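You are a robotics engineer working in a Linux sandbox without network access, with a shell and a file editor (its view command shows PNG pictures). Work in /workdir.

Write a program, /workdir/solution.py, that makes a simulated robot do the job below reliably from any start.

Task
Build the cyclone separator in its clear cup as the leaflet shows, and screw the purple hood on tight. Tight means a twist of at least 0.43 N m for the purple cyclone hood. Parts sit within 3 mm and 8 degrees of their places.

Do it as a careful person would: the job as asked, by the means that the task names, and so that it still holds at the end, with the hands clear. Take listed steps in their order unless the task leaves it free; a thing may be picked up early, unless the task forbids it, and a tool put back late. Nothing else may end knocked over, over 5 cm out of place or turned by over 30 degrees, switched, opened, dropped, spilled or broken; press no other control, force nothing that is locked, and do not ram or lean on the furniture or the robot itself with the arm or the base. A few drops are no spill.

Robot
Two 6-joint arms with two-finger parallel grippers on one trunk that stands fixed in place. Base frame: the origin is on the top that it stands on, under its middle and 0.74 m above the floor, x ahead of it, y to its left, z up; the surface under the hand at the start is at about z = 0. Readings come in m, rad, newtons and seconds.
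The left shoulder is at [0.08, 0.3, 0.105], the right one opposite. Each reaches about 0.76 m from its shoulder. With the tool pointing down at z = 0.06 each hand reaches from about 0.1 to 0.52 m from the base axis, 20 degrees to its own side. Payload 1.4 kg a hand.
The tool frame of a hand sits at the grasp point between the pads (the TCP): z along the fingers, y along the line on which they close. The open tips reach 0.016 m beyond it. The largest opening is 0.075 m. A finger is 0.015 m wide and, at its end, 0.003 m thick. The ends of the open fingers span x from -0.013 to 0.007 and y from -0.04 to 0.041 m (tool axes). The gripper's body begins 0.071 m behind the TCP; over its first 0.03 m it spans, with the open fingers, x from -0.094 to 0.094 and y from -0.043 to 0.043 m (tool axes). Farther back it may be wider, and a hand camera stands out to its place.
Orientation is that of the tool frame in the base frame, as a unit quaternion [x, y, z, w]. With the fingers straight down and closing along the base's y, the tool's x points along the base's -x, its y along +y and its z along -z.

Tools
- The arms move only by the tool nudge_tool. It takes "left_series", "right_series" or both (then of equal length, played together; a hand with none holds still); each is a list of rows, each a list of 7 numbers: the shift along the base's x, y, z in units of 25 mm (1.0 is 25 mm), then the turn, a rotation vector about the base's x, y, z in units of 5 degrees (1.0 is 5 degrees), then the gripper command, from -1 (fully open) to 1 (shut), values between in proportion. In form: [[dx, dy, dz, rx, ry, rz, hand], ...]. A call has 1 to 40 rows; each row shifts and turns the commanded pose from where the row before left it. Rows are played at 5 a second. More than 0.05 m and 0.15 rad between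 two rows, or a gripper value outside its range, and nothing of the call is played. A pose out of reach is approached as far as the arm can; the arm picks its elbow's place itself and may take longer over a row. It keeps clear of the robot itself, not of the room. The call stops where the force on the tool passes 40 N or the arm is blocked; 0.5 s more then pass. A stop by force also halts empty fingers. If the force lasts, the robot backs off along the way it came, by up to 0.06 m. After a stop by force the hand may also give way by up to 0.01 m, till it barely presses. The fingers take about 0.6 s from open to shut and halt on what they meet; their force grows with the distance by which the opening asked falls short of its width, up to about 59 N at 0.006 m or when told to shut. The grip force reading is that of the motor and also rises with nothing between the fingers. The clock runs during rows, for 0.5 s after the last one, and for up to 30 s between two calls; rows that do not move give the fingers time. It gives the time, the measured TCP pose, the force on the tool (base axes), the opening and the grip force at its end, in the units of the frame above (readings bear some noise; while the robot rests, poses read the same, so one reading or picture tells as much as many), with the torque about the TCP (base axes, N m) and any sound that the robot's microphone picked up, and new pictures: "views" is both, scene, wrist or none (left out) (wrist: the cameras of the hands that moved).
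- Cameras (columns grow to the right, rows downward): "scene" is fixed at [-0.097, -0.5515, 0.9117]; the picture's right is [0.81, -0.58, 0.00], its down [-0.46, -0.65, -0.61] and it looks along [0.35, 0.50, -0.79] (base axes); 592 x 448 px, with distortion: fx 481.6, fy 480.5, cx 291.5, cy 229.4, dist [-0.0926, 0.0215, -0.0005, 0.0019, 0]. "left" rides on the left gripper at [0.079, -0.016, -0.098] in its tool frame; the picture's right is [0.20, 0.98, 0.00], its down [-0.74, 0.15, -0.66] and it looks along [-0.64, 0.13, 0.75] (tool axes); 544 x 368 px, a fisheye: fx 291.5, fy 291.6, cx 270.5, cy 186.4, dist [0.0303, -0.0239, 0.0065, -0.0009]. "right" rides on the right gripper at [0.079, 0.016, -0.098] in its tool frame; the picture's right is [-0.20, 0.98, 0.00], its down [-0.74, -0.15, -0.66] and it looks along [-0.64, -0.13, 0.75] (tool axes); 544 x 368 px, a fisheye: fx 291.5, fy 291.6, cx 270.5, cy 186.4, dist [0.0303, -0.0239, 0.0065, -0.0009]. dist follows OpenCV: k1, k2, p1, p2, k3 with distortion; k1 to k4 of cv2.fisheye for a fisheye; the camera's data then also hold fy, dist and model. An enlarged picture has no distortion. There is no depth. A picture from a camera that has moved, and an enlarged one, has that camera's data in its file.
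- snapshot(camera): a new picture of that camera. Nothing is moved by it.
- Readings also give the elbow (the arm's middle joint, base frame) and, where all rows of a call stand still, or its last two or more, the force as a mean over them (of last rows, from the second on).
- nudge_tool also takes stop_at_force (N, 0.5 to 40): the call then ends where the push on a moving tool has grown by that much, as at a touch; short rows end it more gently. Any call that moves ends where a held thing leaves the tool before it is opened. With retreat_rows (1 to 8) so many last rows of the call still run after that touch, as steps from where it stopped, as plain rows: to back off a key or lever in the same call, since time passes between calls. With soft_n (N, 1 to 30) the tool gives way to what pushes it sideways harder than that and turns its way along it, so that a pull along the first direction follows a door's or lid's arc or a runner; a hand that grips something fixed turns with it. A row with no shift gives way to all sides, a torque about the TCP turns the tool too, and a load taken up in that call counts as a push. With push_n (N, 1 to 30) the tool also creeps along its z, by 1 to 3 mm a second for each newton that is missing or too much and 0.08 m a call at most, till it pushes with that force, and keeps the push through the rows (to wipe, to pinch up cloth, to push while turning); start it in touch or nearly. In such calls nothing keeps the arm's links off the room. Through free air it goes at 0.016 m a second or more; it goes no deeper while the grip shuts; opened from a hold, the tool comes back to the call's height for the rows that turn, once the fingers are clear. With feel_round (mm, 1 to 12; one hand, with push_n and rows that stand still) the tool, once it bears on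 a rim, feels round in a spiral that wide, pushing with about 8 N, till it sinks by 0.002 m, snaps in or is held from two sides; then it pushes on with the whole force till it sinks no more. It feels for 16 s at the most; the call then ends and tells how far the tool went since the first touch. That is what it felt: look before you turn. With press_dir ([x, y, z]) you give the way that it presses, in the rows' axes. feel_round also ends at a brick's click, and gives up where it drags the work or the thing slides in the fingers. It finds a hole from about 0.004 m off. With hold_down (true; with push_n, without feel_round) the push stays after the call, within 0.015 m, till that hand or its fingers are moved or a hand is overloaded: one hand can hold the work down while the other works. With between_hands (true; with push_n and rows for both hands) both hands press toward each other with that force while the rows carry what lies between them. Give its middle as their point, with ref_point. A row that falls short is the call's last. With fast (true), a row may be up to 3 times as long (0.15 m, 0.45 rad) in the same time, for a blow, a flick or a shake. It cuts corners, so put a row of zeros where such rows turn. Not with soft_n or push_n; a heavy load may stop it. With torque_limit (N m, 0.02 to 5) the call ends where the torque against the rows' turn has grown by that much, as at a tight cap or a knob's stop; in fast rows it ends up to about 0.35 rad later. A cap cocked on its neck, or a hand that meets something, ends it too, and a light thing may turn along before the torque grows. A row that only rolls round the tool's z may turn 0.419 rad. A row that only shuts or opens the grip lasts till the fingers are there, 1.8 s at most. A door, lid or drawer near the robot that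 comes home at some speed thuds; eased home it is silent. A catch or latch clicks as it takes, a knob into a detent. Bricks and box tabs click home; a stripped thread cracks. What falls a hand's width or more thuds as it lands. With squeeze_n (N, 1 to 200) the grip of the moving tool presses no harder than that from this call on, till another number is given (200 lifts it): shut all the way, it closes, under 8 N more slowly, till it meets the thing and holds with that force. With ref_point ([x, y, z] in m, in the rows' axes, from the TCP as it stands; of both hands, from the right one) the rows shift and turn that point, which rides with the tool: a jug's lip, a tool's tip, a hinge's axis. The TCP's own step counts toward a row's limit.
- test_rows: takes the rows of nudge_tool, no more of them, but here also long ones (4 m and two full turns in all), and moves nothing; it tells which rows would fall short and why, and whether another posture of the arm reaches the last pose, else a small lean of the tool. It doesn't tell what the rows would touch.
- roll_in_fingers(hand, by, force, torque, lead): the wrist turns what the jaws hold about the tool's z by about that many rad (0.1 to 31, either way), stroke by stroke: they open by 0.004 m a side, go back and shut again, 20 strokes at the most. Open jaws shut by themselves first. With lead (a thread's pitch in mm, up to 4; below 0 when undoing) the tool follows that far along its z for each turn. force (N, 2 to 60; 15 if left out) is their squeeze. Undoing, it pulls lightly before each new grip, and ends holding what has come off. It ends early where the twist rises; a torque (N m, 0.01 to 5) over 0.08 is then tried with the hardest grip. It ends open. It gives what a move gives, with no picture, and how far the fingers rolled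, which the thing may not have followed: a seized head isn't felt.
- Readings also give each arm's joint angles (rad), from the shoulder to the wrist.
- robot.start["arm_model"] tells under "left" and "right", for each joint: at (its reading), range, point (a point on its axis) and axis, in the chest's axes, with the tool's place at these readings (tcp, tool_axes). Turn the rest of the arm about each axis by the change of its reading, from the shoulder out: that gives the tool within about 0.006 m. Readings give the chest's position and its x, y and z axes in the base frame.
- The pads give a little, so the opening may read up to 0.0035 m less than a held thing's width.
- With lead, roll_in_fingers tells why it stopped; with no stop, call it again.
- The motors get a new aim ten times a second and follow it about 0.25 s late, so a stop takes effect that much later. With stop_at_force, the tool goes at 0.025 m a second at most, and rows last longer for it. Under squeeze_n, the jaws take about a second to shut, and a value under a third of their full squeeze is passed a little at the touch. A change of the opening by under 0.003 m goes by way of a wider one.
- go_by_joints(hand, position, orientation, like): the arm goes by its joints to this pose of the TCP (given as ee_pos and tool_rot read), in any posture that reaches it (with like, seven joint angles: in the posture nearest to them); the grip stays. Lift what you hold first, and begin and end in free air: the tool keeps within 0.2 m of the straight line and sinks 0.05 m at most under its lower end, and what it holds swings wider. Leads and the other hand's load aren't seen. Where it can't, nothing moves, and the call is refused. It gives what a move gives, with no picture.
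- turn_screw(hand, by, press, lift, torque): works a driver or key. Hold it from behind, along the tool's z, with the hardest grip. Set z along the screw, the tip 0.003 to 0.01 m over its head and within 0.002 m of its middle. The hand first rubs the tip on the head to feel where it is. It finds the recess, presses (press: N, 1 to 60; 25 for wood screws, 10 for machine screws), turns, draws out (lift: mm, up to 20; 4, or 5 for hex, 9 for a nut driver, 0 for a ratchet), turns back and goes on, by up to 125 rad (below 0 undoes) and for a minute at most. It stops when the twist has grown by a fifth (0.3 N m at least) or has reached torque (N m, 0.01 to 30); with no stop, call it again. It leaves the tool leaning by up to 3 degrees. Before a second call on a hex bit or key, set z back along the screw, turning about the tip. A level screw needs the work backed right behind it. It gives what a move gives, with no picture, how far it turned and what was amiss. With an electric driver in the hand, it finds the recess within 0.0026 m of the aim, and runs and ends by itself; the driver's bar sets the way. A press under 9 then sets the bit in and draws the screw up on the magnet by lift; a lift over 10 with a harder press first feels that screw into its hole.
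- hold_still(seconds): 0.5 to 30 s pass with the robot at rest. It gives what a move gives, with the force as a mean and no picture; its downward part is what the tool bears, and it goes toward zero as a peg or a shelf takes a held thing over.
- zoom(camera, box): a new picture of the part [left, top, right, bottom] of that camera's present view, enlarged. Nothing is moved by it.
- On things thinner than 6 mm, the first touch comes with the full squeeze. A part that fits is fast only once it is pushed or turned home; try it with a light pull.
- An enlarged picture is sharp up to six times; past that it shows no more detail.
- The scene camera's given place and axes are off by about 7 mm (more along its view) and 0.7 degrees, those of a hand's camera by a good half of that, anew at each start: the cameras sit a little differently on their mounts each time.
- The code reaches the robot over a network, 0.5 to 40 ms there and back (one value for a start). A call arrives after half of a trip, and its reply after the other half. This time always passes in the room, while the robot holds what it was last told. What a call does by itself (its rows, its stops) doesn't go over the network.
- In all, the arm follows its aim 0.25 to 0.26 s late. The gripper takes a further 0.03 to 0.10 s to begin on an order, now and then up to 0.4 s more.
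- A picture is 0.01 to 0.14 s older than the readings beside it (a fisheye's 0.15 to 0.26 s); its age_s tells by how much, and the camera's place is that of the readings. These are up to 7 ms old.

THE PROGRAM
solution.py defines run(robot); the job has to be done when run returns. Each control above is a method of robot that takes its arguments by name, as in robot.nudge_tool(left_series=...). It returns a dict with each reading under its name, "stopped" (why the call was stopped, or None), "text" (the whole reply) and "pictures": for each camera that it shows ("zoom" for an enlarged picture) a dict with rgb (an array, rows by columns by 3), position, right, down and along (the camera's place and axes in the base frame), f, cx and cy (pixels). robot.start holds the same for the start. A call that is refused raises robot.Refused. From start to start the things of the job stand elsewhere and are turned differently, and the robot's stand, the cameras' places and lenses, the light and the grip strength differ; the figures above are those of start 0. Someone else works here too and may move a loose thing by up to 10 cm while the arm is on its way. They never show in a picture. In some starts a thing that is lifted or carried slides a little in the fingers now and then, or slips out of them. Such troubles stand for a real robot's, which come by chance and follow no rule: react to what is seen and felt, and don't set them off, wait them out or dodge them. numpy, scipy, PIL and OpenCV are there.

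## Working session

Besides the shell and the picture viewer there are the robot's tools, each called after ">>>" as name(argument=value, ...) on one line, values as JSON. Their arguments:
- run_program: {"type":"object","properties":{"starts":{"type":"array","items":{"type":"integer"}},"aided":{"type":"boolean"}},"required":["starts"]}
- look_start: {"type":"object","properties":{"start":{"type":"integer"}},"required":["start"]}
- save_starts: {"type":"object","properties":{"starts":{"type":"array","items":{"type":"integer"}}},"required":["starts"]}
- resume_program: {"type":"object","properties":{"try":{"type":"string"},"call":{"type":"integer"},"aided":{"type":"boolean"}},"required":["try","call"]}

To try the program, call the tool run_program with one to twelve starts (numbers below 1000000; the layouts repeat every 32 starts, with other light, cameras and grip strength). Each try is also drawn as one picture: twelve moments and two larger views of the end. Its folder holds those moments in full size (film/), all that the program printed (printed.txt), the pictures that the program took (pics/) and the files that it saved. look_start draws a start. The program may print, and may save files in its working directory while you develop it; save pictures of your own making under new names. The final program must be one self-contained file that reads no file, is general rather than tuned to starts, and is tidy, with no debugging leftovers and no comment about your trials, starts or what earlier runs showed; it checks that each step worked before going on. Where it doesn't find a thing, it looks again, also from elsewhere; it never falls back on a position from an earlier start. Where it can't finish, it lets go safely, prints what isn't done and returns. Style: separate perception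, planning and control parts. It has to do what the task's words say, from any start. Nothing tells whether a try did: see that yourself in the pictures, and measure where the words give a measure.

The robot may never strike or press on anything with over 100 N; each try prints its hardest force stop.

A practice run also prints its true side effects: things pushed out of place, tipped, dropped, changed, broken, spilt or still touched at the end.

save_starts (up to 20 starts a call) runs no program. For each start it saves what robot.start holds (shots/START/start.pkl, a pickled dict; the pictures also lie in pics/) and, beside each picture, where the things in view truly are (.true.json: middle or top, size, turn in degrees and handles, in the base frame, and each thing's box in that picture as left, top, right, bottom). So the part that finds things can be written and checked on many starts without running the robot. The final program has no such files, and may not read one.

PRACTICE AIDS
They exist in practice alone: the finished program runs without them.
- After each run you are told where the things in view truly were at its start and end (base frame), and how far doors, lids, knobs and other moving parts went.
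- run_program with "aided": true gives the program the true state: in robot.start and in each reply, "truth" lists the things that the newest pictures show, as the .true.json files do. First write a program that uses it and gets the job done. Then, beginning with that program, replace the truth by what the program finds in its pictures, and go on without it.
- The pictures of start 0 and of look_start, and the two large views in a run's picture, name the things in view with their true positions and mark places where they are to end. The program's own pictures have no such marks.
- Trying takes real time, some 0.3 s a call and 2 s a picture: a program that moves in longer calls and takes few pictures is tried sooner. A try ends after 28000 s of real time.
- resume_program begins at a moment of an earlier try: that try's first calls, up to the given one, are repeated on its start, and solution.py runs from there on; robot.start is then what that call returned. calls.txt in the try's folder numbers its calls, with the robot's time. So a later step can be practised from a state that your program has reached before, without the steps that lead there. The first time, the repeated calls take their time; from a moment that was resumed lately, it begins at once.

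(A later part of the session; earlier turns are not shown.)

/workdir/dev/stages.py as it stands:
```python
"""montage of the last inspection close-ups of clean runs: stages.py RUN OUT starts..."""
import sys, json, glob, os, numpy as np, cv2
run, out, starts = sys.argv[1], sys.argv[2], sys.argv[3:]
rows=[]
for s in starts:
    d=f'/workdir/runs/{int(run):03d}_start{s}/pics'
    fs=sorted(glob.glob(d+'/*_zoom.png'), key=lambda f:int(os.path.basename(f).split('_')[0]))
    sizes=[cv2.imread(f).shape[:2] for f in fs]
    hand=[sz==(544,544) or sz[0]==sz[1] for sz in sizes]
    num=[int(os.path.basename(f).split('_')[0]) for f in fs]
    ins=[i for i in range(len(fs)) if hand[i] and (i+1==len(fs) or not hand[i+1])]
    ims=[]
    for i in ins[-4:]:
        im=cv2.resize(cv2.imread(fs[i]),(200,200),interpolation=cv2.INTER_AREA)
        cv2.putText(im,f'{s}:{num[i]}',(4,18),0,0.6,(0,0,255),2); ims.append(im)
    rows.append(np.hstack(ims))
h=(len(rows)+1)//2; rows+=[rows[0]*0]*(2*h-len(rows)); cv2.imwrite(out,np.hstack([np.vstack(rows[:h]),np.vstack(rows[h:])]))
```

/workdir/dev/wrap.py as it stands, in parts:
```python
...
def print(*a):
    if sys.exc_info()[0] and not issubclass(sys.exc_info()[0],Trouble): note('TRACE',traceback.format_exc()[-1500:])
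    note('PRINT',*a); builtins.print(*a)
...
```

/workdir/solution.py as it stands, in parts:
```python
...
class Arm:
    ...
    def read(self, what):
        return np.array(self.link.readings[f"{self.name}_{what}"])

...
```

>>> run_program(starts=[388,389,390,391,392,393,394,395,396,397,398,399])

```text
start 388: the program ran to its end; ended at 595 s after 538 calls; force stops 0; side effects: none; picture: runs/060_start388/film.png
truly, at the start (base frame, m): grey dust tube middle [0.144, 0.154, 0.034], turned 90.0 degrees; orange dust skirt middle [0.248, 0.291, 0.014], turned 44.0 degrees; mesh shroud middle [0.429, 0.132, 0.025], turned -88.0 degrees; white cone deck middle [0.427, 0.344, 0.01], turned -16.0 degrees; yellow cyclone cone middle [0.199, 0.07, 0.027], turned 120.0 degrees; yellow cyclone cone middle [0.167, -0.1, 0.01], turned 14.0 degrees; yellow cyclone cone middle [0.326, 0.098, 0.027], turned 30.0 degrees; yellow cyclone cone middle [0.442, -0.126, 0.027], turned -158.0 degrees; yellow cyclone cone middle [0.189, -0.324, 0.027], turned -157.0 degrees; yellow cyclone cone middle [0.19, -0.06, 0.027], turned -38.0 degrees; blue vortex disc middle [0.422, -0.21, 0.018], turned -93.0 degrees; small pleated cartridge middle [0.374, -0.348, 0.015], turned 90.0 degrees; purple cyclone hood middle [0.537, -0.373, 0.053], turned -136.0 degrees; cone stand middle [0.216, -0.201, 0.02], turned -74.0 degrees; clear turbo brush cover middle [0.426, 0.52, 0.029], turned -90.0 degrees; red comb middle [0.302, 0.52, 0.024], turned -90.0 degrees
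truly, at the end (base frame, m): grey dust tube middle [0.292, -0.035, 0.048], turned 66.0 degrees; orange dust skirt middle [0.292, -0.036, 0.059], turned -20.0 degrees; mesh shroud middle [0.292, -0.034, 0.084], turned -125.0 degrees; white cone deck middle [0.292, -0.035, 0.102], turned -92.0 degrees; yellow cyclone cone middle [0.262, -0.017, 0.095], turned 150.0 degrees; yellow cyclone cone middle [0.292, 0.0, 0.095], turned 45.0 degrees; yellow cyclone cone middle [0.322, -0.053, 0.095], turned 15.0 degrees; yellow cyclone cone middle [0.322, -0.018, 0.095], turned -74.0 degrees; yellow cyclone cone middle [0.261, -0.052, 0.095], turned -58.0 degrees; purple cyclone hood middle [0.292, -0.035, 0.132], turned -143.0 degrees; bearing block middle [0.247, 0.488, 0.022], turned -90.0 degrees; red comb middle [0.302, 0.52, 0.024], turned -90.0 degrees; bearing block middle [0.247, 0.552, 0.022], turned -90.0 degrees; comb board middle [0.272, 0.52, 0.011], turned -90.0 degrees; clear turbo brush cover middle [0.426, 0.52, 0.029], turned -90.0 degrees; turbo brush shell middle [0.308, 0.745, 0.026], turned -90.0 degrees

start 389: the program ran to its end; ended at 617 s after 548 calls; force stops 0; side effects: none; picture: runs/060_start389/film.png
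truly, at the start (base frame, m): grey dust tube middle [0.158, 0.11, 0.034], turned -7.0 degrees; orange dust skirt middle [0.302, 0.127, 0.014], turned 72.0 degrees; mesh shroud middle [0.456, 0.15, 0.025], turned 175.0 degrees; white cone deck middle [0.459, 0.338, 0.01], turned -84.0 degrees; yellow cyclone cone middle [0.496, -0.063, 0.027], turned -76.0 degrees; yellow cyclone cone middle [0.457, 0.016, 0.027], turned 127.0 degrees; yellow cyclone cone middle [0.209, -0.373, 0.027], turned -106.0 degrees; yellow cyclone cone middle [0.172, -0.13, 0.027], turned -39.0 degrees; yellow cyclone cone middle [0.278, -0.398, 0.027], turned -56.0 degrees; yellow cyclone cone middle [0.421, -0.06, 0.027], turned 158.0 degrees; blue vortex disc middle [0.423, -0.184, 0.018], turned 141.0 degrees; small pleated cartridge middle [0.066, -0.118, 0.015], turned 73.0 degrees; purple cyclone hood middle [0.537, -0.363, 0.053], turned -148.0 degrees; cone stand middle [0.282, -0.23, 0.02], turned -90.0 degrees; clear turbo brush cover middle [0.426, 0.52, 0.029], turned -90.0 degrees; red comb middle [0.302, 0.52, 0.024], turned -90.0 degrees
truly, at the end (base frame, m): grey dust tube middle [0.291, -0.034, 0.048], turned -31.0 degrees; orange dust skirt middle [0.292, -0.034, 0.059], turned 59.0 degrees; mesh shroud middle [0.292, -0.034, 0.084], turned 145.0 degrees; small pleated cartridge middle [0.291, -0.035, 0.141], turned 121.0 degrees; purple cyclone hood middle [0.292, -0.034, 0.132], turned -150.0 degrees; comb board middle [0.272, 0.52, 0.011], turned -90.0 degrees; clear turbo brush cover middle [0.426, 0.52, 0.029], turned -90.0 degrees; turbo brush shell middle [0.308, 0.745, 0.026], turned -90.0 degrees

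start 390: the program ran to its end; ended at 631 s after 543 calls; force stops 0; side effects: none; picture: runs/060_start390/film.png
truly, at the start (base frame, m): grey dust tube middle [0.319, 0.196, 0.034], turned -113.0 degrees; orange dust skirt middle [0.199, 0.017, 0.014], turned -25.0 degrees; mesh shroud middle [0.395, 0.054, 0.025], turned -88.0 degrees; white cone deck middle [0.452, 0.208, 0.01], turned 152.0 degrees; yellow cyclone cone middle [0.115, -0.121, 0.027], turned 98.0 degrees; yellow cyclone cone middle [0.074, -0.495, 0.027], turned 41.0 degrees; yellow cyclone cone middle [0.324, -0.453, 0.027], turned 28.0 degrees; yellow cyclone cone middle [0.188, -0.08, 0.027], turned 79.0 degrees; yellow cyclone cone middle [0.144, -0.181, 0.027], turned 119.0 degrees; yellow cyclone cone middle [0.425, -0.231, 0.027], turned -53.0 degrees; blue vortex disc middle [0.436, -0.335, 0.018], turned -2.0 degrees; small pleated cartridge middle [0.182, -0.395, 0.015], turned -104.0 degrees; purple cyclone hood middle [0.504, -0.48, 0.053], turned 102.0 degrees; clear turbo brush cover middle [0.426, 0.42, 0.029], turned -90.0 degrees; cone stand middle [0.282, -0.33, 0.02], turned -90.0 degrees; red comb middle [0.302, 0.42, 0.024], turned -90.0 degrees
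truly, at the end (base frame, m): grey dust tube middle [0.292, -0.134, 0.048], turned -173.0 degrees; orange dust skirt middle [0.293, -0.134, 0.059], turned -50.0 degrees; mesh shroud middle [0.292, -0.135, 0.084], turned -89.0 degrees; white cone deck middle [0.292, -0.135, 0.102], turned 90.0 degrees; yellow cyclone cone middle [0.323, -0.118, 0.095], turned 154.0 degrees; yellow cyclone cone middle [0.322, -0.153, 0.095], turned 117.0 degrees; yellow cyclone cone middle [0.262, -0.153, 0.095], turned 94.0 degrees; yellow cyclone cone middle [0.292, -0.101, 0.095], turned 116.0 degrees; yellow cyclone cone middle [0.262, -0.118, 0.095], turned 107.0 degrees; yellow cyclone cone middle [0.292, -0.171, 0.095], turned -9.0 degrees; small pleated cartridge middle [0.292, -0.135, 0.141], turned -83.0 degrees; purple cyclone hood middle [0.292, -0.135, 0.132], turned 83.0 degrees; cone stand middle [0.282, -0.33, 0.02], turned -90.0 degrees; clear cyclone cup middle [0.307, -0.135, 0.049], turned -91.0 degrees
The grey dust tube: it is no longer where it was seen.
The yellow cyclone cone: it cannot be put there as it is held.

start 391: the program ran to its end; ended at 671 s after 621 calls; force stops 0; side effects: none; picture: runs/060_start391/film.png
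truly, at the start (base frame, m): grey dust tube middle [0.173, 0.222, 0.034], turned 9.0 degrees; orange dust skirt middle [0.247, 0.406, 0.014], turned -167.0 degrees; mesh shroud middle [0.429, 0.256, 0.025], turned -87.0 degrees; white cone deck middle [0.544, 0.421, 0.01], turned 179.0 degrees; yellow cyclone cone middle [0.495, -0.002, 0.027], turned -2.0 degrees; yellow cyclone cone middle [0.36, -0.13, 0.027], turned 48.0 degrees; yellow cyclone cone middle [0.388, -0.282, 0.027], turned 136.0 degrees; yellow cyclone cone middle [0.166, -0.177, 0.027], turned 0.0 degrees; yellow cyclone cone middle [0.434, 0.0, 0.027], turned -94.0 degrees; yellow cyclone cone middle [0.428, 0.06, 0.027], turned 28.0 degrees; blue vortex disc middle [0.455, -0.102, 0.018], turned -18.0 degrees; small pleated cartridge middle [0.297, -0.279, 0.015], turned 149.0 degrees; purple cyclone hood middle [0.49, -0.257, 0.053], turned -95.0 degrees; cone stand middle [0.282, -0.13, 0.02], turned -90.0 degrees; clear cyclone cup middle [0.308, 0.065, 0.049], turned -90.0 degrees; cyclone leaflet middle [0.636, 0.065, 0.133], turned -90.0 degrees
truly, at the end (base frame, m): yellow cyclone cone middle [0.292, 0.1, 0.095], turned 33.0 degrees; blue vortex disc middle [0.293, 0.064, 0.131], turned 30.0 degrees; small pleated cartridge middle [0.293, 0.064, 0.141], turned -154.0 degrees; purple cyclone hood middle [0.292, 0.065, 0.132], turned -121.0 degrees; turbo brush shell middle [0.308, 0.845, 0.026], turned -90.0 degrees; bearing block middle [0.247, 0.652, 0.022], turned -90.0 degrees; small brush roll middle [0.262, 1.07, 0.034], turned -90.0 degrees; comb board middle [0.272, 0.62, 0.011], turned -90.0 degrees; bearing block middle [0.247, 0.588, 0.022], turned -90.0 degrees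; red comb middle [0.302, 0.62, 0.024], turned -90.0 degrees; axle board middle [0.357, 1.07, 0.019], turned -90.0 degrees; cone stand middle [0.282, -0.13, 0.02], turned -90.0 degrees
The grey dust tube: the left arm was stopped: stopped in row 8 (left hand): the held thing left the tool; the commanded pose is now the measured one.

start 392: the program ran to its end; ended at 606 s after 562 calls; force stops 0; side effects: none; picture: runs/060_start392/film.png
truly, at the start (base frame, m): grey dust tube middle [0.395, 0.335, 0.034], turned -76.0 degrees; orange dust skirt middle [0.248, 0.264, 0.014], turned 54.0 degrees; mesh shroud middle [0.411, 0.188, 0.025], turned -91.0 degrees; white cone deck middle [0.522, 0.369, 0.01], turned 45.0 degrees; yellow cyclone cone middle [0.217, -0.319, 0.027], turned -135.0 degrees; yellow cyclone cone middle [0.446, -0.037, 0.027], turned 118.0 degrees; yellow cyclone cone middle [0.266, -0.325, 0.027], turned -177.0 degrees; yellow cyclone cone middle [0.247, 0.139, 0.027], turned 141.0 degrees; yellow cyclone cone middle [0.163, -0.185, 0.027], turned -84.0 degrees; yellow cyclone cone middle [0.119, -0.08, 0.027], turned 29.0 degrees; blue vortex disc middle [0.452, -0.147, 0.018], turned -103.0 degrees; small pleated cartridge middle [0.127, -0.003, 0.015], turned -98.0 degrees; purple cyclone hood middle [0.458, -0.324, 0.053], turned 116.0 degrees; cone stand middle [0.282, -0.18, 0.02], turned -90.0 degrees; clear turbo brush cover middle [0.426, 0.57, 0.029], turned -90.0 degrees; bearing block middle [0.247, 0.538, 0.022], turned -90.0 degrees
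truly, at the end (base frame, m): grey dust tube middle [0.292, 0.015, 0.048], turned -131.0 degrees; orange dust skirt middle [0.292, 0.015, 0.059], turned -43.0 degrees; mesh shroud middle [0.292, 0.015, 0.084], turned -131.0 degrees; yellow cyclone cone middle [0.323, 0.031, 0.095], turned 153.0 degrees; yellow cyclone cone middle [0.262, -0.002, 0.095], turned -117.0 degrees; yellow cyclone cone middle [0.322, -0.004, 0.095], turned 148.0 degrees; yellow cyclone cone middle [0.262, 0.033, 0.095], turned -116.0 degrees; yellow cyclone cone middle [0.293, 0.049, 0.095], turned 50.0 degrees; blue vortex disc middle [0.292, 0.015, 0.131], turned -92.0 degrees; small pleated cartridge middle [0.292, 0.015, 0.141], turned -78.0 degrees; purple cyclone hood middle [0.292, 0.015, 0.132], turned 66.0 degrees; cone stand middle [0.282, -0.18, 0.02], turned -90.0 degrees

start 393: the program ran to its end; ended at 753 s after 690 calls; force stops 0; side effects: none; picture: runs/060_start393/film.png
truly, at the start (base frame, m): grey dust tube middle [0.385, -0.108, 0.034], turned 92.0 degrees; orange dust skirt middle [0.192, 0.265, 0.014], turned -68.0 degrees; mesh shroud middle [0.368, 0.081, 0.025], turned -141.0 degrees; white cone deck middle [0.37, 0.27, 0.01], turned -105.0 degrees; yellow cyclone cone middle [0.086, -0.421, 0.027], turned -63.0 degrees; yellow cyclone cone middle [0.093, -0.088, 0.027], turned 128.0 degrees; yellow cyclone cone middle [0.26, -0.437, 0.027], turned -42.0 degrees; yellow cyclone cone middle [0.168, -0.451, 0.027], turned -90.0 degrees; yellow cyclone cone middle [0.117, -0.027, 0.027], turned 86.0 degrees; yellow cyclone cone middle [0.426, -0.305, 0.027], turned 148.0 degrees; blue vortex disc middle [0.394, -0.219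, 0.018], turned -6.0 degrees; small pleated cartridge middle [0.019, -0.157, 0.015], turned 22.0 degrees; purple cyclone hood middle [0.44, -0.426, 0.053], turned -28.0 degrees; cone stand middle [0.232, -0.28, 0.02], turned -90.0 degrees; clear turbo brush cover middle [0.376, 0.47, 0.029], turned -90.0 degrees; red comb middle [0.252, 0.47, 0.024], turned -90.0 degrees
truly, at the end (base frame, m): orange dust skirt middle [0.241, -0.085, 0.059], turned -176.0 degrees; mesh shroud middle [0.242, -0.085, 0.084], turned 178.0 degrees; white cone deck middle [0.242, -0.086, 0.102], turned -150.0 degrees; yellow cyclone cone middle [0.211, -0.068, 0.095], turned -168.0 degrees; yellow cyclone cone middle [0.242, -0.051, 0.095], turned 93.0 degrees; blue vortex disc middle [0.241, -0.086, 0.131], turned 30.0 degrees; small pleated cartridge middle [0.242, -0.086, 0.141], turned 29.0 degrees; purple cyclone hood middle [0.242, -0.085, 0.132], turned -45.0 degrees; red comb middle [0.252, 0.47, 0.024], turned -90.0 degrees; bearing block middle [0.197, 0.502, 0.022], turned -90.0 degrees; bearing block middle [0.197, 0.438, 0.022], turned -90.0 degrees; comb board middle [0.222, 0.47, 0.011], turned -90.0 degrees; clear turbo brush cover middle [0.376, 0.47, 0.029], turned -90.0 degrees; turbo brush shell middle [0.258, 0.695, 0.026], turned -90.0 degrees
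The small pleated cartridge: it is not seen to sit right.
The small pleated cartridge: it is not seen to sit right.

start 394: the program ran to its end; ended at 574 s after 532 calls; force stops 0; side effects: none; picture: runs/060_start394/film.png
truly, at the start (base frame, m): grey dust tube middle [0.448, -0.114, 0.034], turned -117.0 degrees; orange dust skirt middle [0.316, 0.012, 0.014], turned -62.0 degrees; mesh shroud middle [0.213, -0.181, 0.025], turned -20.0 degrees; white cone deck middle [0.484, 0.035, 0.01], turned -44.0 degrees; yellow cyclone cone middle [0.332, -0.637, 0.027], turned -80.0 degrees; yellow cyclone cone middle [0.163, -0.579, 0.027], turned -139.0 degrees; yellow cyclone cone middle [0.231, -0.686, 0.027], turned 17.0 degrees; yellow cyclone cone middle [0.484, -0.4, 0.027], turned 71.0 degrees; yellow cyclone cone middle [0.159, -0.656, 0.027], turned 101.0 degrees; yellow cyclone cone middle [0.19, -0.447, 0.027], turned 97.0 degrees; blue vortex disc middle [0.452, -0.491, 0.018], turned -87.0 degrees; small pleated cartridge middle [0.093, -0.603, 0.015], turned 93.0 degrees; purple cyclone hood middle [0.492, -0.708, 0.053], turned -20.0 degrees; clear turbo brush cover middle [0.426, 0.22, 0.029], turned -90.0 degrees; clear cyclone cup middle [0.308, -0.335, 0.049], turned -90.0 degrees; red comb middle [0.302, 0.22, 0.024], turned -90.0 degrees
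truly, at the end (base frame, m): mesh shroud middle [0.292, -0.335, 0.084], turned -54.0 degrees; yellow cyclone cone middle [0.261, -0.353, 0.095], turned -20.0 degrees; yellow cyclone cone middle [0.291, -0.371, 0.095], turned -157.0 degrees; yellow cyclone cone middle [0.292, -0.301, 0.095], turned 111.0 degrees; yellow cyclone cone middle [0.322, -0.319, 0.095], turned 88.0 degrees; yellow cyclone cone middle [0.261, -0.318, 0.095], turned 151.0 degrees; yellow cyclone cone middle [0.322, -0.354, 0.095], turned 114.0 degrees; blue vortex disc middle [0.292, -0.336, 0.131], turned -91.0 degrees; small pleated cartridge middle [0.292, -0.336, 0.141], turned 159.0 degrees; purple cyclone hood middle [0.292, -0.335, 0.132], turned -71.0 degrees; turbo brush shell middle [0.308, 0.445, 0.026], turned -90.0 degrees; bearing block middle [0.247, 0.252, 0.022], turned -90.0 degrees; hose neck middle [0.44, 0.635, 0.034], turned -90.0 degrees; axle board middle [0.357, 0.67, 0.019], turned -90.0 degrees; red comb middle [0.302, 0.22, 0.024], turned -90.0 degrees; comb board middle [0.272, 0.22, 0.011], turned -90.0 degrees
The yellow cyclone cone: the right arm was stopped: stopped in row 8 (right hand): the held thing left the tool; the commanded pose is now the measured one.

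start 395: the program ran to its end; ended at 588 s after 557 calls; force stops 0; side effects: none; picture: runs/060_start395/film.png
truly, at the start (base frame, m): grey dust tube middle [0.138, 0.133, 0.034], turned 11.0 degrees; orange dust skirt middle [0.244, 0.271, 0.014], turned -66.0 degrees; mesh shroud middle [0.389, 0.173, 0.025], turned -93.0 degrees; white cone deck middle [0.458, 0.308, 0.01], turned -86.0 degrees; yellow cyclone cone middle [0.127, -0.028, 0.027], turned 144.0 degrees; yellow cyclone cone middle [0.215, 0.122, 0.027], turned 79.0 degrees; yellow cyclone cone middle [0.381, -0.389, 0.027], turned 129.0 degrees; yellow cyclone cone middle [0.447, -0.174, 0.027], turned -16.0 degrees; yellow cyclone cone middle [0.371, -0.164, 0.027], turned 137.0 degrees; yellow cyclone cone middle [0.428, -0.119, 0.027], turned 74.0 degrees; blue vortex disc middle [0.461, -0.024, 0.018], turned 161.0 degrees; small pleated cartridge middle [0.175, -0.18, 0.015], turned -63.0 degrees; purple cyclone hood middle [0.545, -0.369, 0.053], turned -118.0 degrees; cone stand middle [0.282, -0.23, 0.02], turned -90.0 degrees; clear turbo brush cover middle [0.426, 0.52, 0.029], turned -90.0 degrees; red comb middle [0.302, 0.52, 0.024], turned -90.0 degrees
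truly, at the end (base frame, m): grey dust tube middle [0.292, -0.034, 0.048], turned -27.0 degrees; orange dust skirt middle [0.291, -0.034, 0.059], turned -162.0 degrees; mesh shroud middle [0.292, -0.034, 0.084], turned -130.0 degrees; white cone deck middle [0.292, -0.034, 0.102], turned -150.0 degrees; yellow cyclone cone middle [0.261, -0.016, 0.095], turned 75.0 degrees; yellow cyclone cone middle [0.292, -0.068, 0.095], turned -122.0 degrees; yellow cyclone cone middle [0.261, -0.051, 0.095], turned 9.0 degrees; blue vortex disc middle [0.292, -0.034, 0.131], turned 149.0 degrees; small pleated cartridge middle [0.292, -0.034, 0.141], turned -27.0 degrees; purple cyclone hood middle [0.292, -0.034, 0.132], turned -131.0 degrees; cone stand middle [0.282, -0.23, 0.02], turned -90.0 degrees

start 396: the program ran to its end; ended at 602 s after 584 calls; force stops 0; side effects: none; picture: runs/060_start396/film.png
truly, at the start (base frame, m): grey dust tube middle [0.474, -0.184, 0.034], turned 171.0 degrees; orange dust skirt middle [0.244, 0.003, 0.014], turned -26.0 degrees; mesh shroud middle [0.422, -0.061, 0.025], turned -84.0 degrees; white cone deck middle [0.517, 0.125, 0.01], turned 144.0 degrees; yellow cyclone cone middle [0.5, -0.253, 0.027], turned -47.0 degrees; yellow cyclone cone middle [0.166, -0.485, 0.027], turned 33.0 degrees; yellow cyclone cone middle [0.181, -0.402, 0.027], turned -168.0 degrees; yellow cyclone cone middle [0.378, -0.52, 0.027], turned -162.0 degrees; yellow cyclone cone middle [0.189, -0.332, 0.027], turned 11.0 degrees; yellow cyclone cone middle [0.12, -0.618, 0.027], turned -102.0 degrees; blue vortex disc middle [0.402, -0.382, 0.018], turned -95.0 degrees; small pleated cartridge middle [0.303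, -0.611, 0.015], turned 146.0 degrees; purple cyclone hood middle [0.509, -0.574, 0.053], turned 15.0 degrees; clear turbo brush cover middle [0.426, 0.32, 0.029], turned -90.0 degrees; red comb middle [0.302, 0.32, 0.024], turned -90.0 degrees; clear cyclone cup middle [0.308, -0.235, 0.049], turned -90.0 degrees
truly, at the end (base frame, m): orange dust skirt middle [0.292, -0.236, 0.059], turned -104.0 degrees; white cone deck middle [0.292, -0.234, 0.102], turned 91.0 degrees; purple cyclone hood middle [0.292, -0.235, 0.132], turned -27.0 degrees; turbo brush shell middle [0.308, 0.545, 0.026], turned -90.0 degrees; bearing block middle [0.247, 0.352, 0.022], turned -90.0 degrees; red comb middle [0.302, 0.32, 0.024], turned -90.0 degrees; comb board middle [0.272, 0.32, 0.011], turned -90.0 degrees; bearing block middle [0.247, 0.288, 0.022], turned -90.0 degrees; clear turbo brush cover middle [0.426, 0.32, 0.029], turned -90.0 degrees; small brush roll middle [0.262, 0.77, 0.034], turned -90.0 degrees; green turbine middle [0.343, 0.771, 0.034], turned -90.0 degrees; hose neck middle [0.44, 0.735, 0.034], turned -90.0 degrees; axle board middle [0.357, 0.77, 0.019], turned -90.0 degrees

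start 397: the program ran to its end; ended at 578 s after 569 calls; force stops 0; side effects: none; picture: runs/060_start397/film.png
truly, at the start (base frame, m): grey dust tube middle [0.44, -0.325, 0.034], turned -60.0 degrees; orange dust skirt middle [0.217, -0.055, 0.014], turned -56.0 degrees; mesh shroud middle [0.417, -0.142, 0.025], turned 24.0 degrees; white cone deck middle [0.567, 0.048, 0.01], turned -68.0 degrees; yellow cyclone cone middle [0.182, -0.306, 0.027], turned 37.0 degrees; yellow cyclone cone middle [0.267, -0.203, 0.027], turned 87.0 degrees; yellow cyclone cone middle [0.318, -0.643, 0.027], turned 65.0 degrees; yellow cyclone cone middle [0.091, -0.47, 0.027], turned 80.0 degrees; yellow cyclone cone middle [0.192, -0.546, 0.027], turned -93.0 degrees; yellow cyclone cone middle [0.357, -0.465, 0.027], turned 81.0 degrees; blue vortex disc middle [0.455, -0.505, 0.018], turned -67.0 degrees; small pleated cartridge middle [0.086, -0.645, 0.015], turned -47.0 degrees; purple cyclone hood middle [0.555, -0.658, 0.053], turned 88.0 degrees; clear turbo brush cover middle [0.426, 0.22, 0.029], turned -90.0 degrees; clear cyclone cup middle [0.308, -0.335, 0.049], turned -90.0 degrees; red comb middle [0.302, 0.22, 0.024], turned -90.0 degrees
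truly, at the end (base frame, m): grey dust tube middle [0.292, -0.335, 0.048], turned -66.0 degrees; orange dust skirt middle [0.292, -0.335, 0.059], turned -132.0 degrees; mesh shroud middle [0.292, -0.335, 0.084], turned -21.0 degrees; yellow cyclone cone middle [0.322, -0.352, 0.095], turned -71.0 degrees; yellow cyclone cone middle [0.293, -0.371, 0.095], turned -17.0 degrees; yellow cyclone cone middle [0.262, -0.318, 0.095], turned 162.0 degrees; yellow cyclone cone middle [0.322, -0.318, 0.095], turned -169.0 degrees; yellow cyclone cone middle [0.262, -0.354, 0.095], turned -45.0 degrees; yellow cyclone cone middle [0.292, -0.301, 0.095], turned 144.0 degrees; blue vortex disc middle [0.292, -0.335, 0.131], turned -29.0 degrees; small pleated cartridge middle [0.293, -0.335, 0.141], turned 35.0 degrees; purple cyclone hood middle [0.292, -0.335, 0.132], turned 27.0 degrees; cone stand middle [0.282, -0.53, 0.02], turned -90.0 degrees; clear cyclone cup middle [0.307, -0.335, 0.049], turned -90.0 degrees

start 398: the program ran to its end; ended at 608 s after 534 calls; force stops 0; side effects: none; picture: runs/060_start398/film.png
truly, at the start (base frame, m): grey dust tube middle [0.187, 0.11, 0.034], turned 94.0 degrees; orange dust skirt middle [0.338, 0.443, 0.014], turned 129.0 degrees; mesh shroud middle [0.427, 0.258, 0.025], turned 104.0 degrees; white cone deck middle [0.555, 0.44, 0.01], turned 18.0 degrees; yellow cyclone cone middle [0.368, -0.221, 0.027], turned 9.0 degrees; yellow cyclone cone middle [0.105, 0.124, 0.027], turned 149.0 degrees; yellow cyclone cone middle [0.157, -0.223, 0.027], turned 94.0 degrees; yellow cyclone cone middle [0.494, 0.076, 0.027], turned 58.0 degrees; yellow cyclone cone middle [0.426, 0.045,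 0.027], turned -25.0 degrees; yellow cyclone cone middle [0.107, -0.074, 0.027], turned 107.0 degrees; blue vortex disc middle [0.441, -0.078, 0.018], turned -72.0 degrees; small pleated cartridge middle [0.36, -0.317, 0.015], turned 35.0 degrees; purple cyclone hood middle [0.519, -0.263, 0.053], turned -142.0 degrees; cone stand middle [0.282, -0.13, 0.02], turned -90.0 degrees; clear cyclone cup middle [0.308, 0.065, 0.049], turned -90.0 degrees; cyclone leaflet middle [0.636, 0.065, 0.133], turned -90.0 degrees
truly, at the end (base frame, m): yellow cyclone cone middle [0.262, 0.083, 0.095], turned -152.0 degrees; blue vortex disc middle [0.292, 0.065, 0.131], turned -31.0 degrees; small pleated cartridge middle [0.292, 0.066, 0.141], turned 89.0 degrees; purple cyclone hood middle [0.292, 0.065, 0.132], turned -172.0 degrees

start 399: the program ran to its end; ended at 564 s after 502 calls; force stops 0; side effects: none; picture: runs/060_start399/film.png
truly, at the start (base frame, m): grey dust tube middle [0.153, -0.015, 0.034], turned -88.0 degrees; orange dust skirt middle [0.257, 0.131, 0.014], turned 107.0 degrees; mesh shroud middle [0.436, 0.132, 0.025], turned 83.0 degrees; white cone deck middle [0.486, 0.289, 0.01], turned -50.0 degrees; yellow cyclone cone middle [0.176, -0.091, 0.027], turned 17.0 degrees; yellow cyclone cone middle [0.187, -0.353, 0.027], turned 153.0 degrees; yellow cyclone cone middle [0.215, -0.478, 0.027], turned 23.0 degrees; yellow cyclone cone middle [0.375, -0.186, 0.027], turned 31.0 degrees; yellow cyclone cone middle [0.122, -0.102, 0.027], turned 62.0 degrees; yellow cyclone cone middle [0.313, -0.48, 0.027], turned -100.0 degrees; blue vortex disc middle [0.463, -0.134, 0.018], turned -87.0 degrees; small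 pleated cartridge middle [0.159, -0.244, 0.015], turned -164.0 degrees; purple cyclone hood middle [0.436, -0.299, 0.053], turned 98.0 degrees; cone stand middle [0.282, -0.28, 0.02], turned -90.0 degrees; clear turbo brush cover middle [0.426, 0.47, 0.029], turned -90.0 degrees; red comb middle [0.302, 0.47, 0.024], turned -90.0 degrees
truly, at the end (base frame, m): grey dust tube middle [0.291, -0.084, 0.048], turned -122.0 degrees; orange dust skirt middle [0.292, -0.084, 0.059], turned 56.0 degrees; mesh shroud middle [0.291, -0.085, 0.084], turned 46.0 degrees; white cone deck middle [0.291, -0.085, 0.102], turned -91.0 degrees; yellow cyclone cone middle [0.291, -0.05, 0.095], turned 55.0 degrees; yellow cyclone cone middle [0.322, -0.068, 0.095], turned 155.0 degrees; yellow cyclone cone middle [0.261, -0.102, 0.095], turned 103.0 degrees; yellow cyclone cone middle [0.321, -0.103, 0.095], turned -20.0 degrees; yellow cyclone cone middle [0.261, -0.068, 0.095], turned 89.0 degrees; blue vortex disc middle [0.291, -0.085, 0.131], turned -90.0 degrees; small pleated cartridge middle [0.291, -0.085, 0.141], turned 25.0 degrees; purple cyclone hood middle [0.292, -0.085, 0.132], turned 45.0 degrees; bearing block middle [0.247, 0.438, 0.022], turned -90.0 degrees; bearing block middle [0.247, 0.502, 0.022], turned -90.0 degrees; red comb middle [0.302, 0.47, 0.024], turned -90.0 degrees; comb board middle [0.272, 0.47, 0.011], turned -90.0 degrees
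```

```bash
cd /workdir && cmp solution.py old/final_060.py && echo same && python3 dev/stages.py 60 /tmp/s1.png 388 389 390 391 392 393 394 395 396 397 398 399; ls -la /tmp/s1.png; wc -l solution.py
```

```text
same
-rw-r--r-- 1 agent agent 2740137 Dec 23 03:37 /tmp/s1.png
2581 solution.py
```

View /tmp/s1.png

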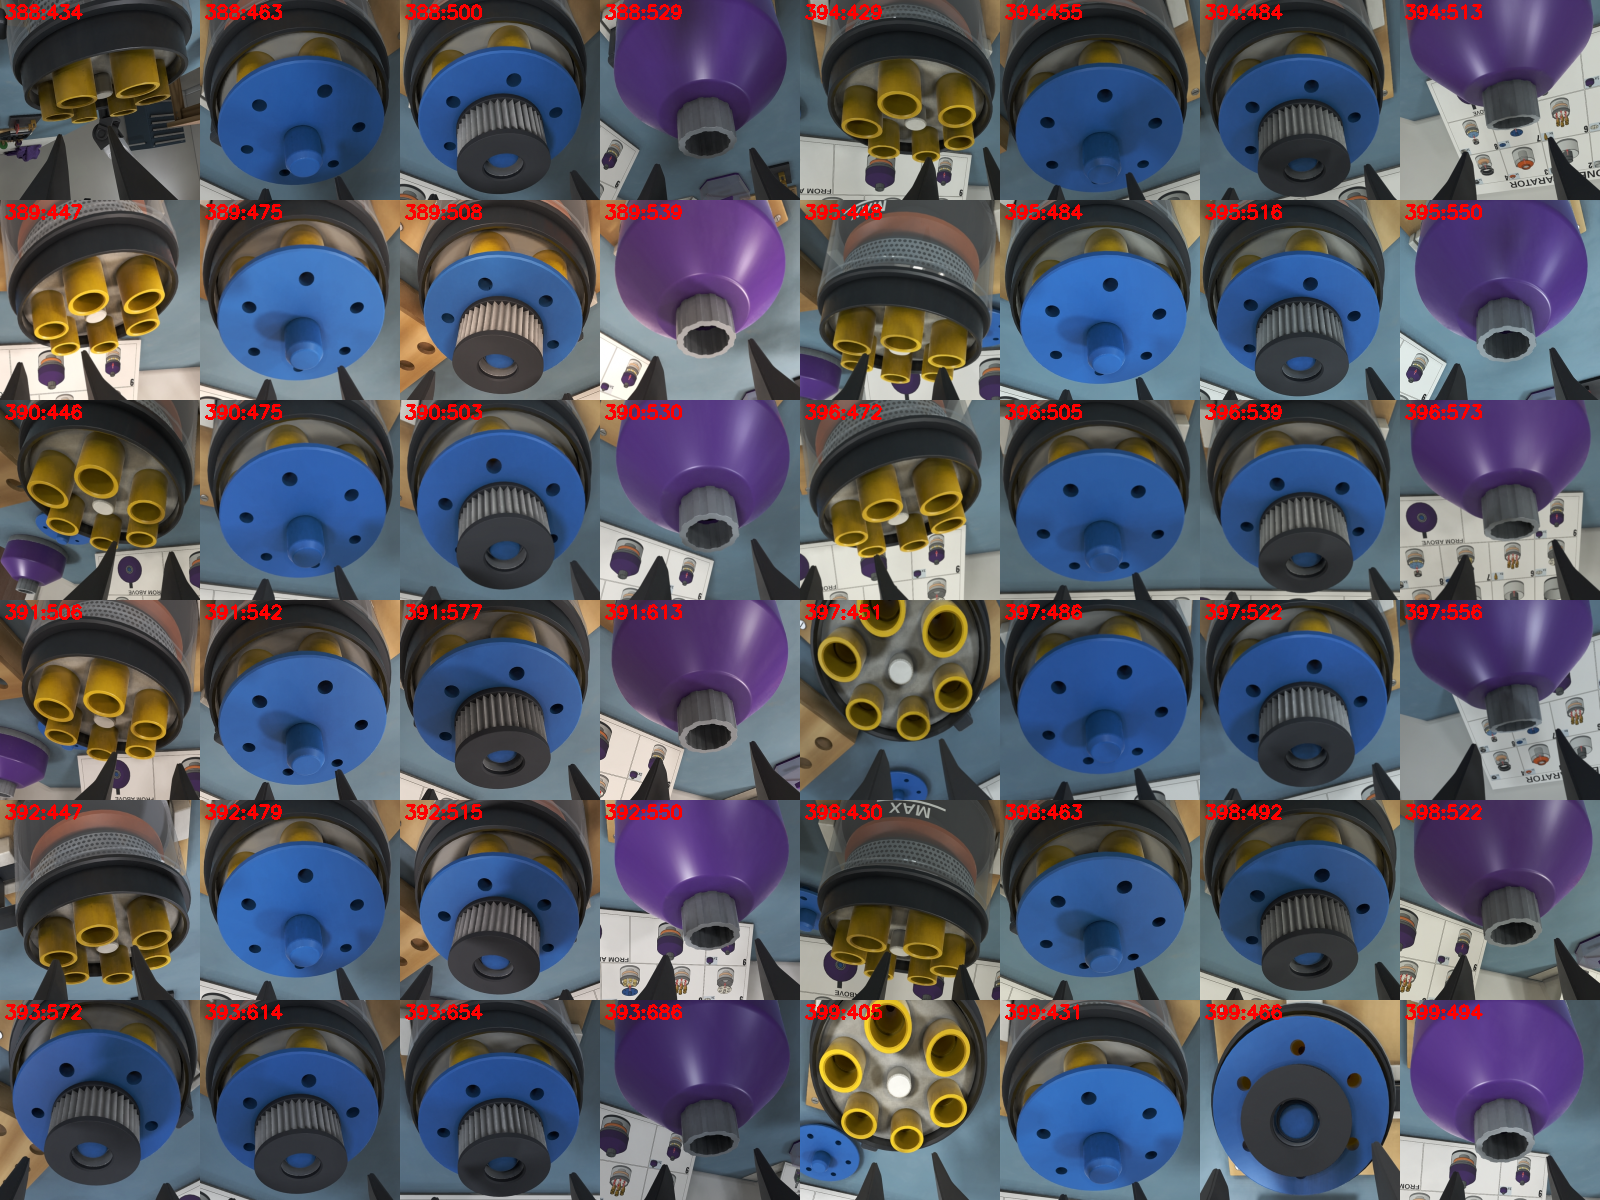

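```bash
cd /workdir && ls -d */ | head -30; d=$(ls -d */*060* 2>/dev/null | head -30); echo "$d"; grep -nE "open\(|np\.load|imread|imwrite|pickle|truth|\.save\(|start 0|TODO|DEBUG|debug" solution.py | head; python3 -c "import ast;ast.parse(open('solution.py').read());print('parses')"; sed -n 1,40p solution.py
```

```text
__pycache__/
dev/
old/
pics/
runs/
shots/
src/
start0/
old/final_060.py
old/src_060
runs/047_start2060
runs/060_start388
runs/060_start389
runs/060_start390
runs/060_start391
runs/060_start392
runs/060_start393
runs/060_start394
runs/060_start395
runs/060_start396
runs/060_start397
runs/060_start398
runs/060_start399
shots/1060
parses
"""Builds the cyclone separator in its cup and screws the hood on.

The file has five parts: geometry (poses, kinematics, the parts' shapes),
perception (finding things in pictures, calibrating the arms), planning
(grasps and collision-free paths), control (moves, grips, screwing) and the
job that ties them together. Units are metres and radians; poses are 4x4
matrices in the base frame, and most helpers also take stacks of them.
"""
import itertools
from collections import Counter
from contextlib import suppress
from dataclasses import dataclass, field, replace
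from functools import cached_property

import cv2
import numpy as np
from scipy.optimize import linear_sum_assignment
from scipy.spatial.transform import Rotation

MM = 0.001
DEG = np.pi / 180
SIX_WAYS = np.vstack([np.eye(3), -np.eye(3)])


class Trouble(Exception):
    """A step did not work; it may be tried again."""


class OutOfReach(Trouble):
    """The arm cannot take a posture, so the step has to be tried in another way."""


MISHAPS = (Trouble, ValueError)     # the latter where readings leave a computation without answer


# =============================================================================
# Geometry: poses
# =============================================================================

def shift(x=0.0, y=0.0, z=0.0):
```

```bash
cd /workdir && cat dev/stages.py | head -30; for f in $(find . -path '*060*' -name printed.txt | sort); do echo "== $f"; cat $f | cut -c1-200 | head -20; done
```

```text
"""montage of the last inspection close-ups of clean runs: stages.py RUN OUT starts..."""
import sys, json, glob, os, numpy as np, cv2
run, out, starts = sys.argv[1], sys.argv[2], sys.argv[3:]
rows=[]
for s in starts:
    d=f'/workdir/runs/{int(run):03d}_start{s}/pics'
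    fs=sorted(glob.glob(d+'/*_zoom.png'), key=lambda f:int(os.path.basename(f).split('_')[0]))
    sizes=[cv2.imread(f).shape[:2] for f in fs]
    hand=[sz==(544,544) or sz[0]==sz[1] for sz in sizes]
    num=[int(os.path.basename(f).split('_')[0]) for f in fs]
    ins=[i for i in range(len(fs)) if hand[i] and (i+1==len(fs) or not hand[i+1])]
    ims=[]
    for i in ins[-4:]:
        im=cv2.resize(cv2.imread(fs[i]),(200,200),interpolation=cv2.INTER_AREA)
        cv2.putText(im,f'{s}:{num[i]}',(4,18),0,0.6,(0,0,255),2); ims.append(im)
    rows.append(np.hstack(ims))
h=(len(rows)+1)//2; rows+=[rows[0]*0]*(2*h-len(rows)); cv2.imwrite(out,np.hstack([np.vstack(rows[:h]),np.vstack(rows[h:])]))
== ./runs/047_start2060/printed.txt
The mesh shroud: it is no longer where it was seen.
The blue vortex disc: it is not seen to sit right.
The small pleated cartridge: it is not seen to sit right.
end; to do: 0 tight True real 1136
== ./runs/060_start388/printed.txt
== ./runs/060_start389/printed.txt
== ./runs/060_start390/printed.txt
The grey dust tube: it is no longer where it was seen.
The yellow cyclone cone: it cannot be put there as it is held.
== ./runs/060_start391/printed.txt
The grey dust tube: the left arm was stopped: stopped in row 8 (left hand): the held thing left the tool; the commanded pose is now the measured one.
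== ./runs/060_start392/printed.txt
== ./runs/060_start393/printed.txt
The small pleated cartridge: it is not seen to sit right.
The small pleated cartridge: it is not seen to sit right.
== ./runs/060_start394/printed.txt
The yellow cyclone cone: the right arm was stopped: stopped in row 8 (right hand): the held thing left the tool; the commanded pose is now the measured one.
== ./runs/060_start395/printed.txt
== ./runs/060_start396/printed.txt
== ./runs/060_start397/printed.txt
== ./runs/060_start398/printed.txt
== ./runs/060_start399/printed.txt
```

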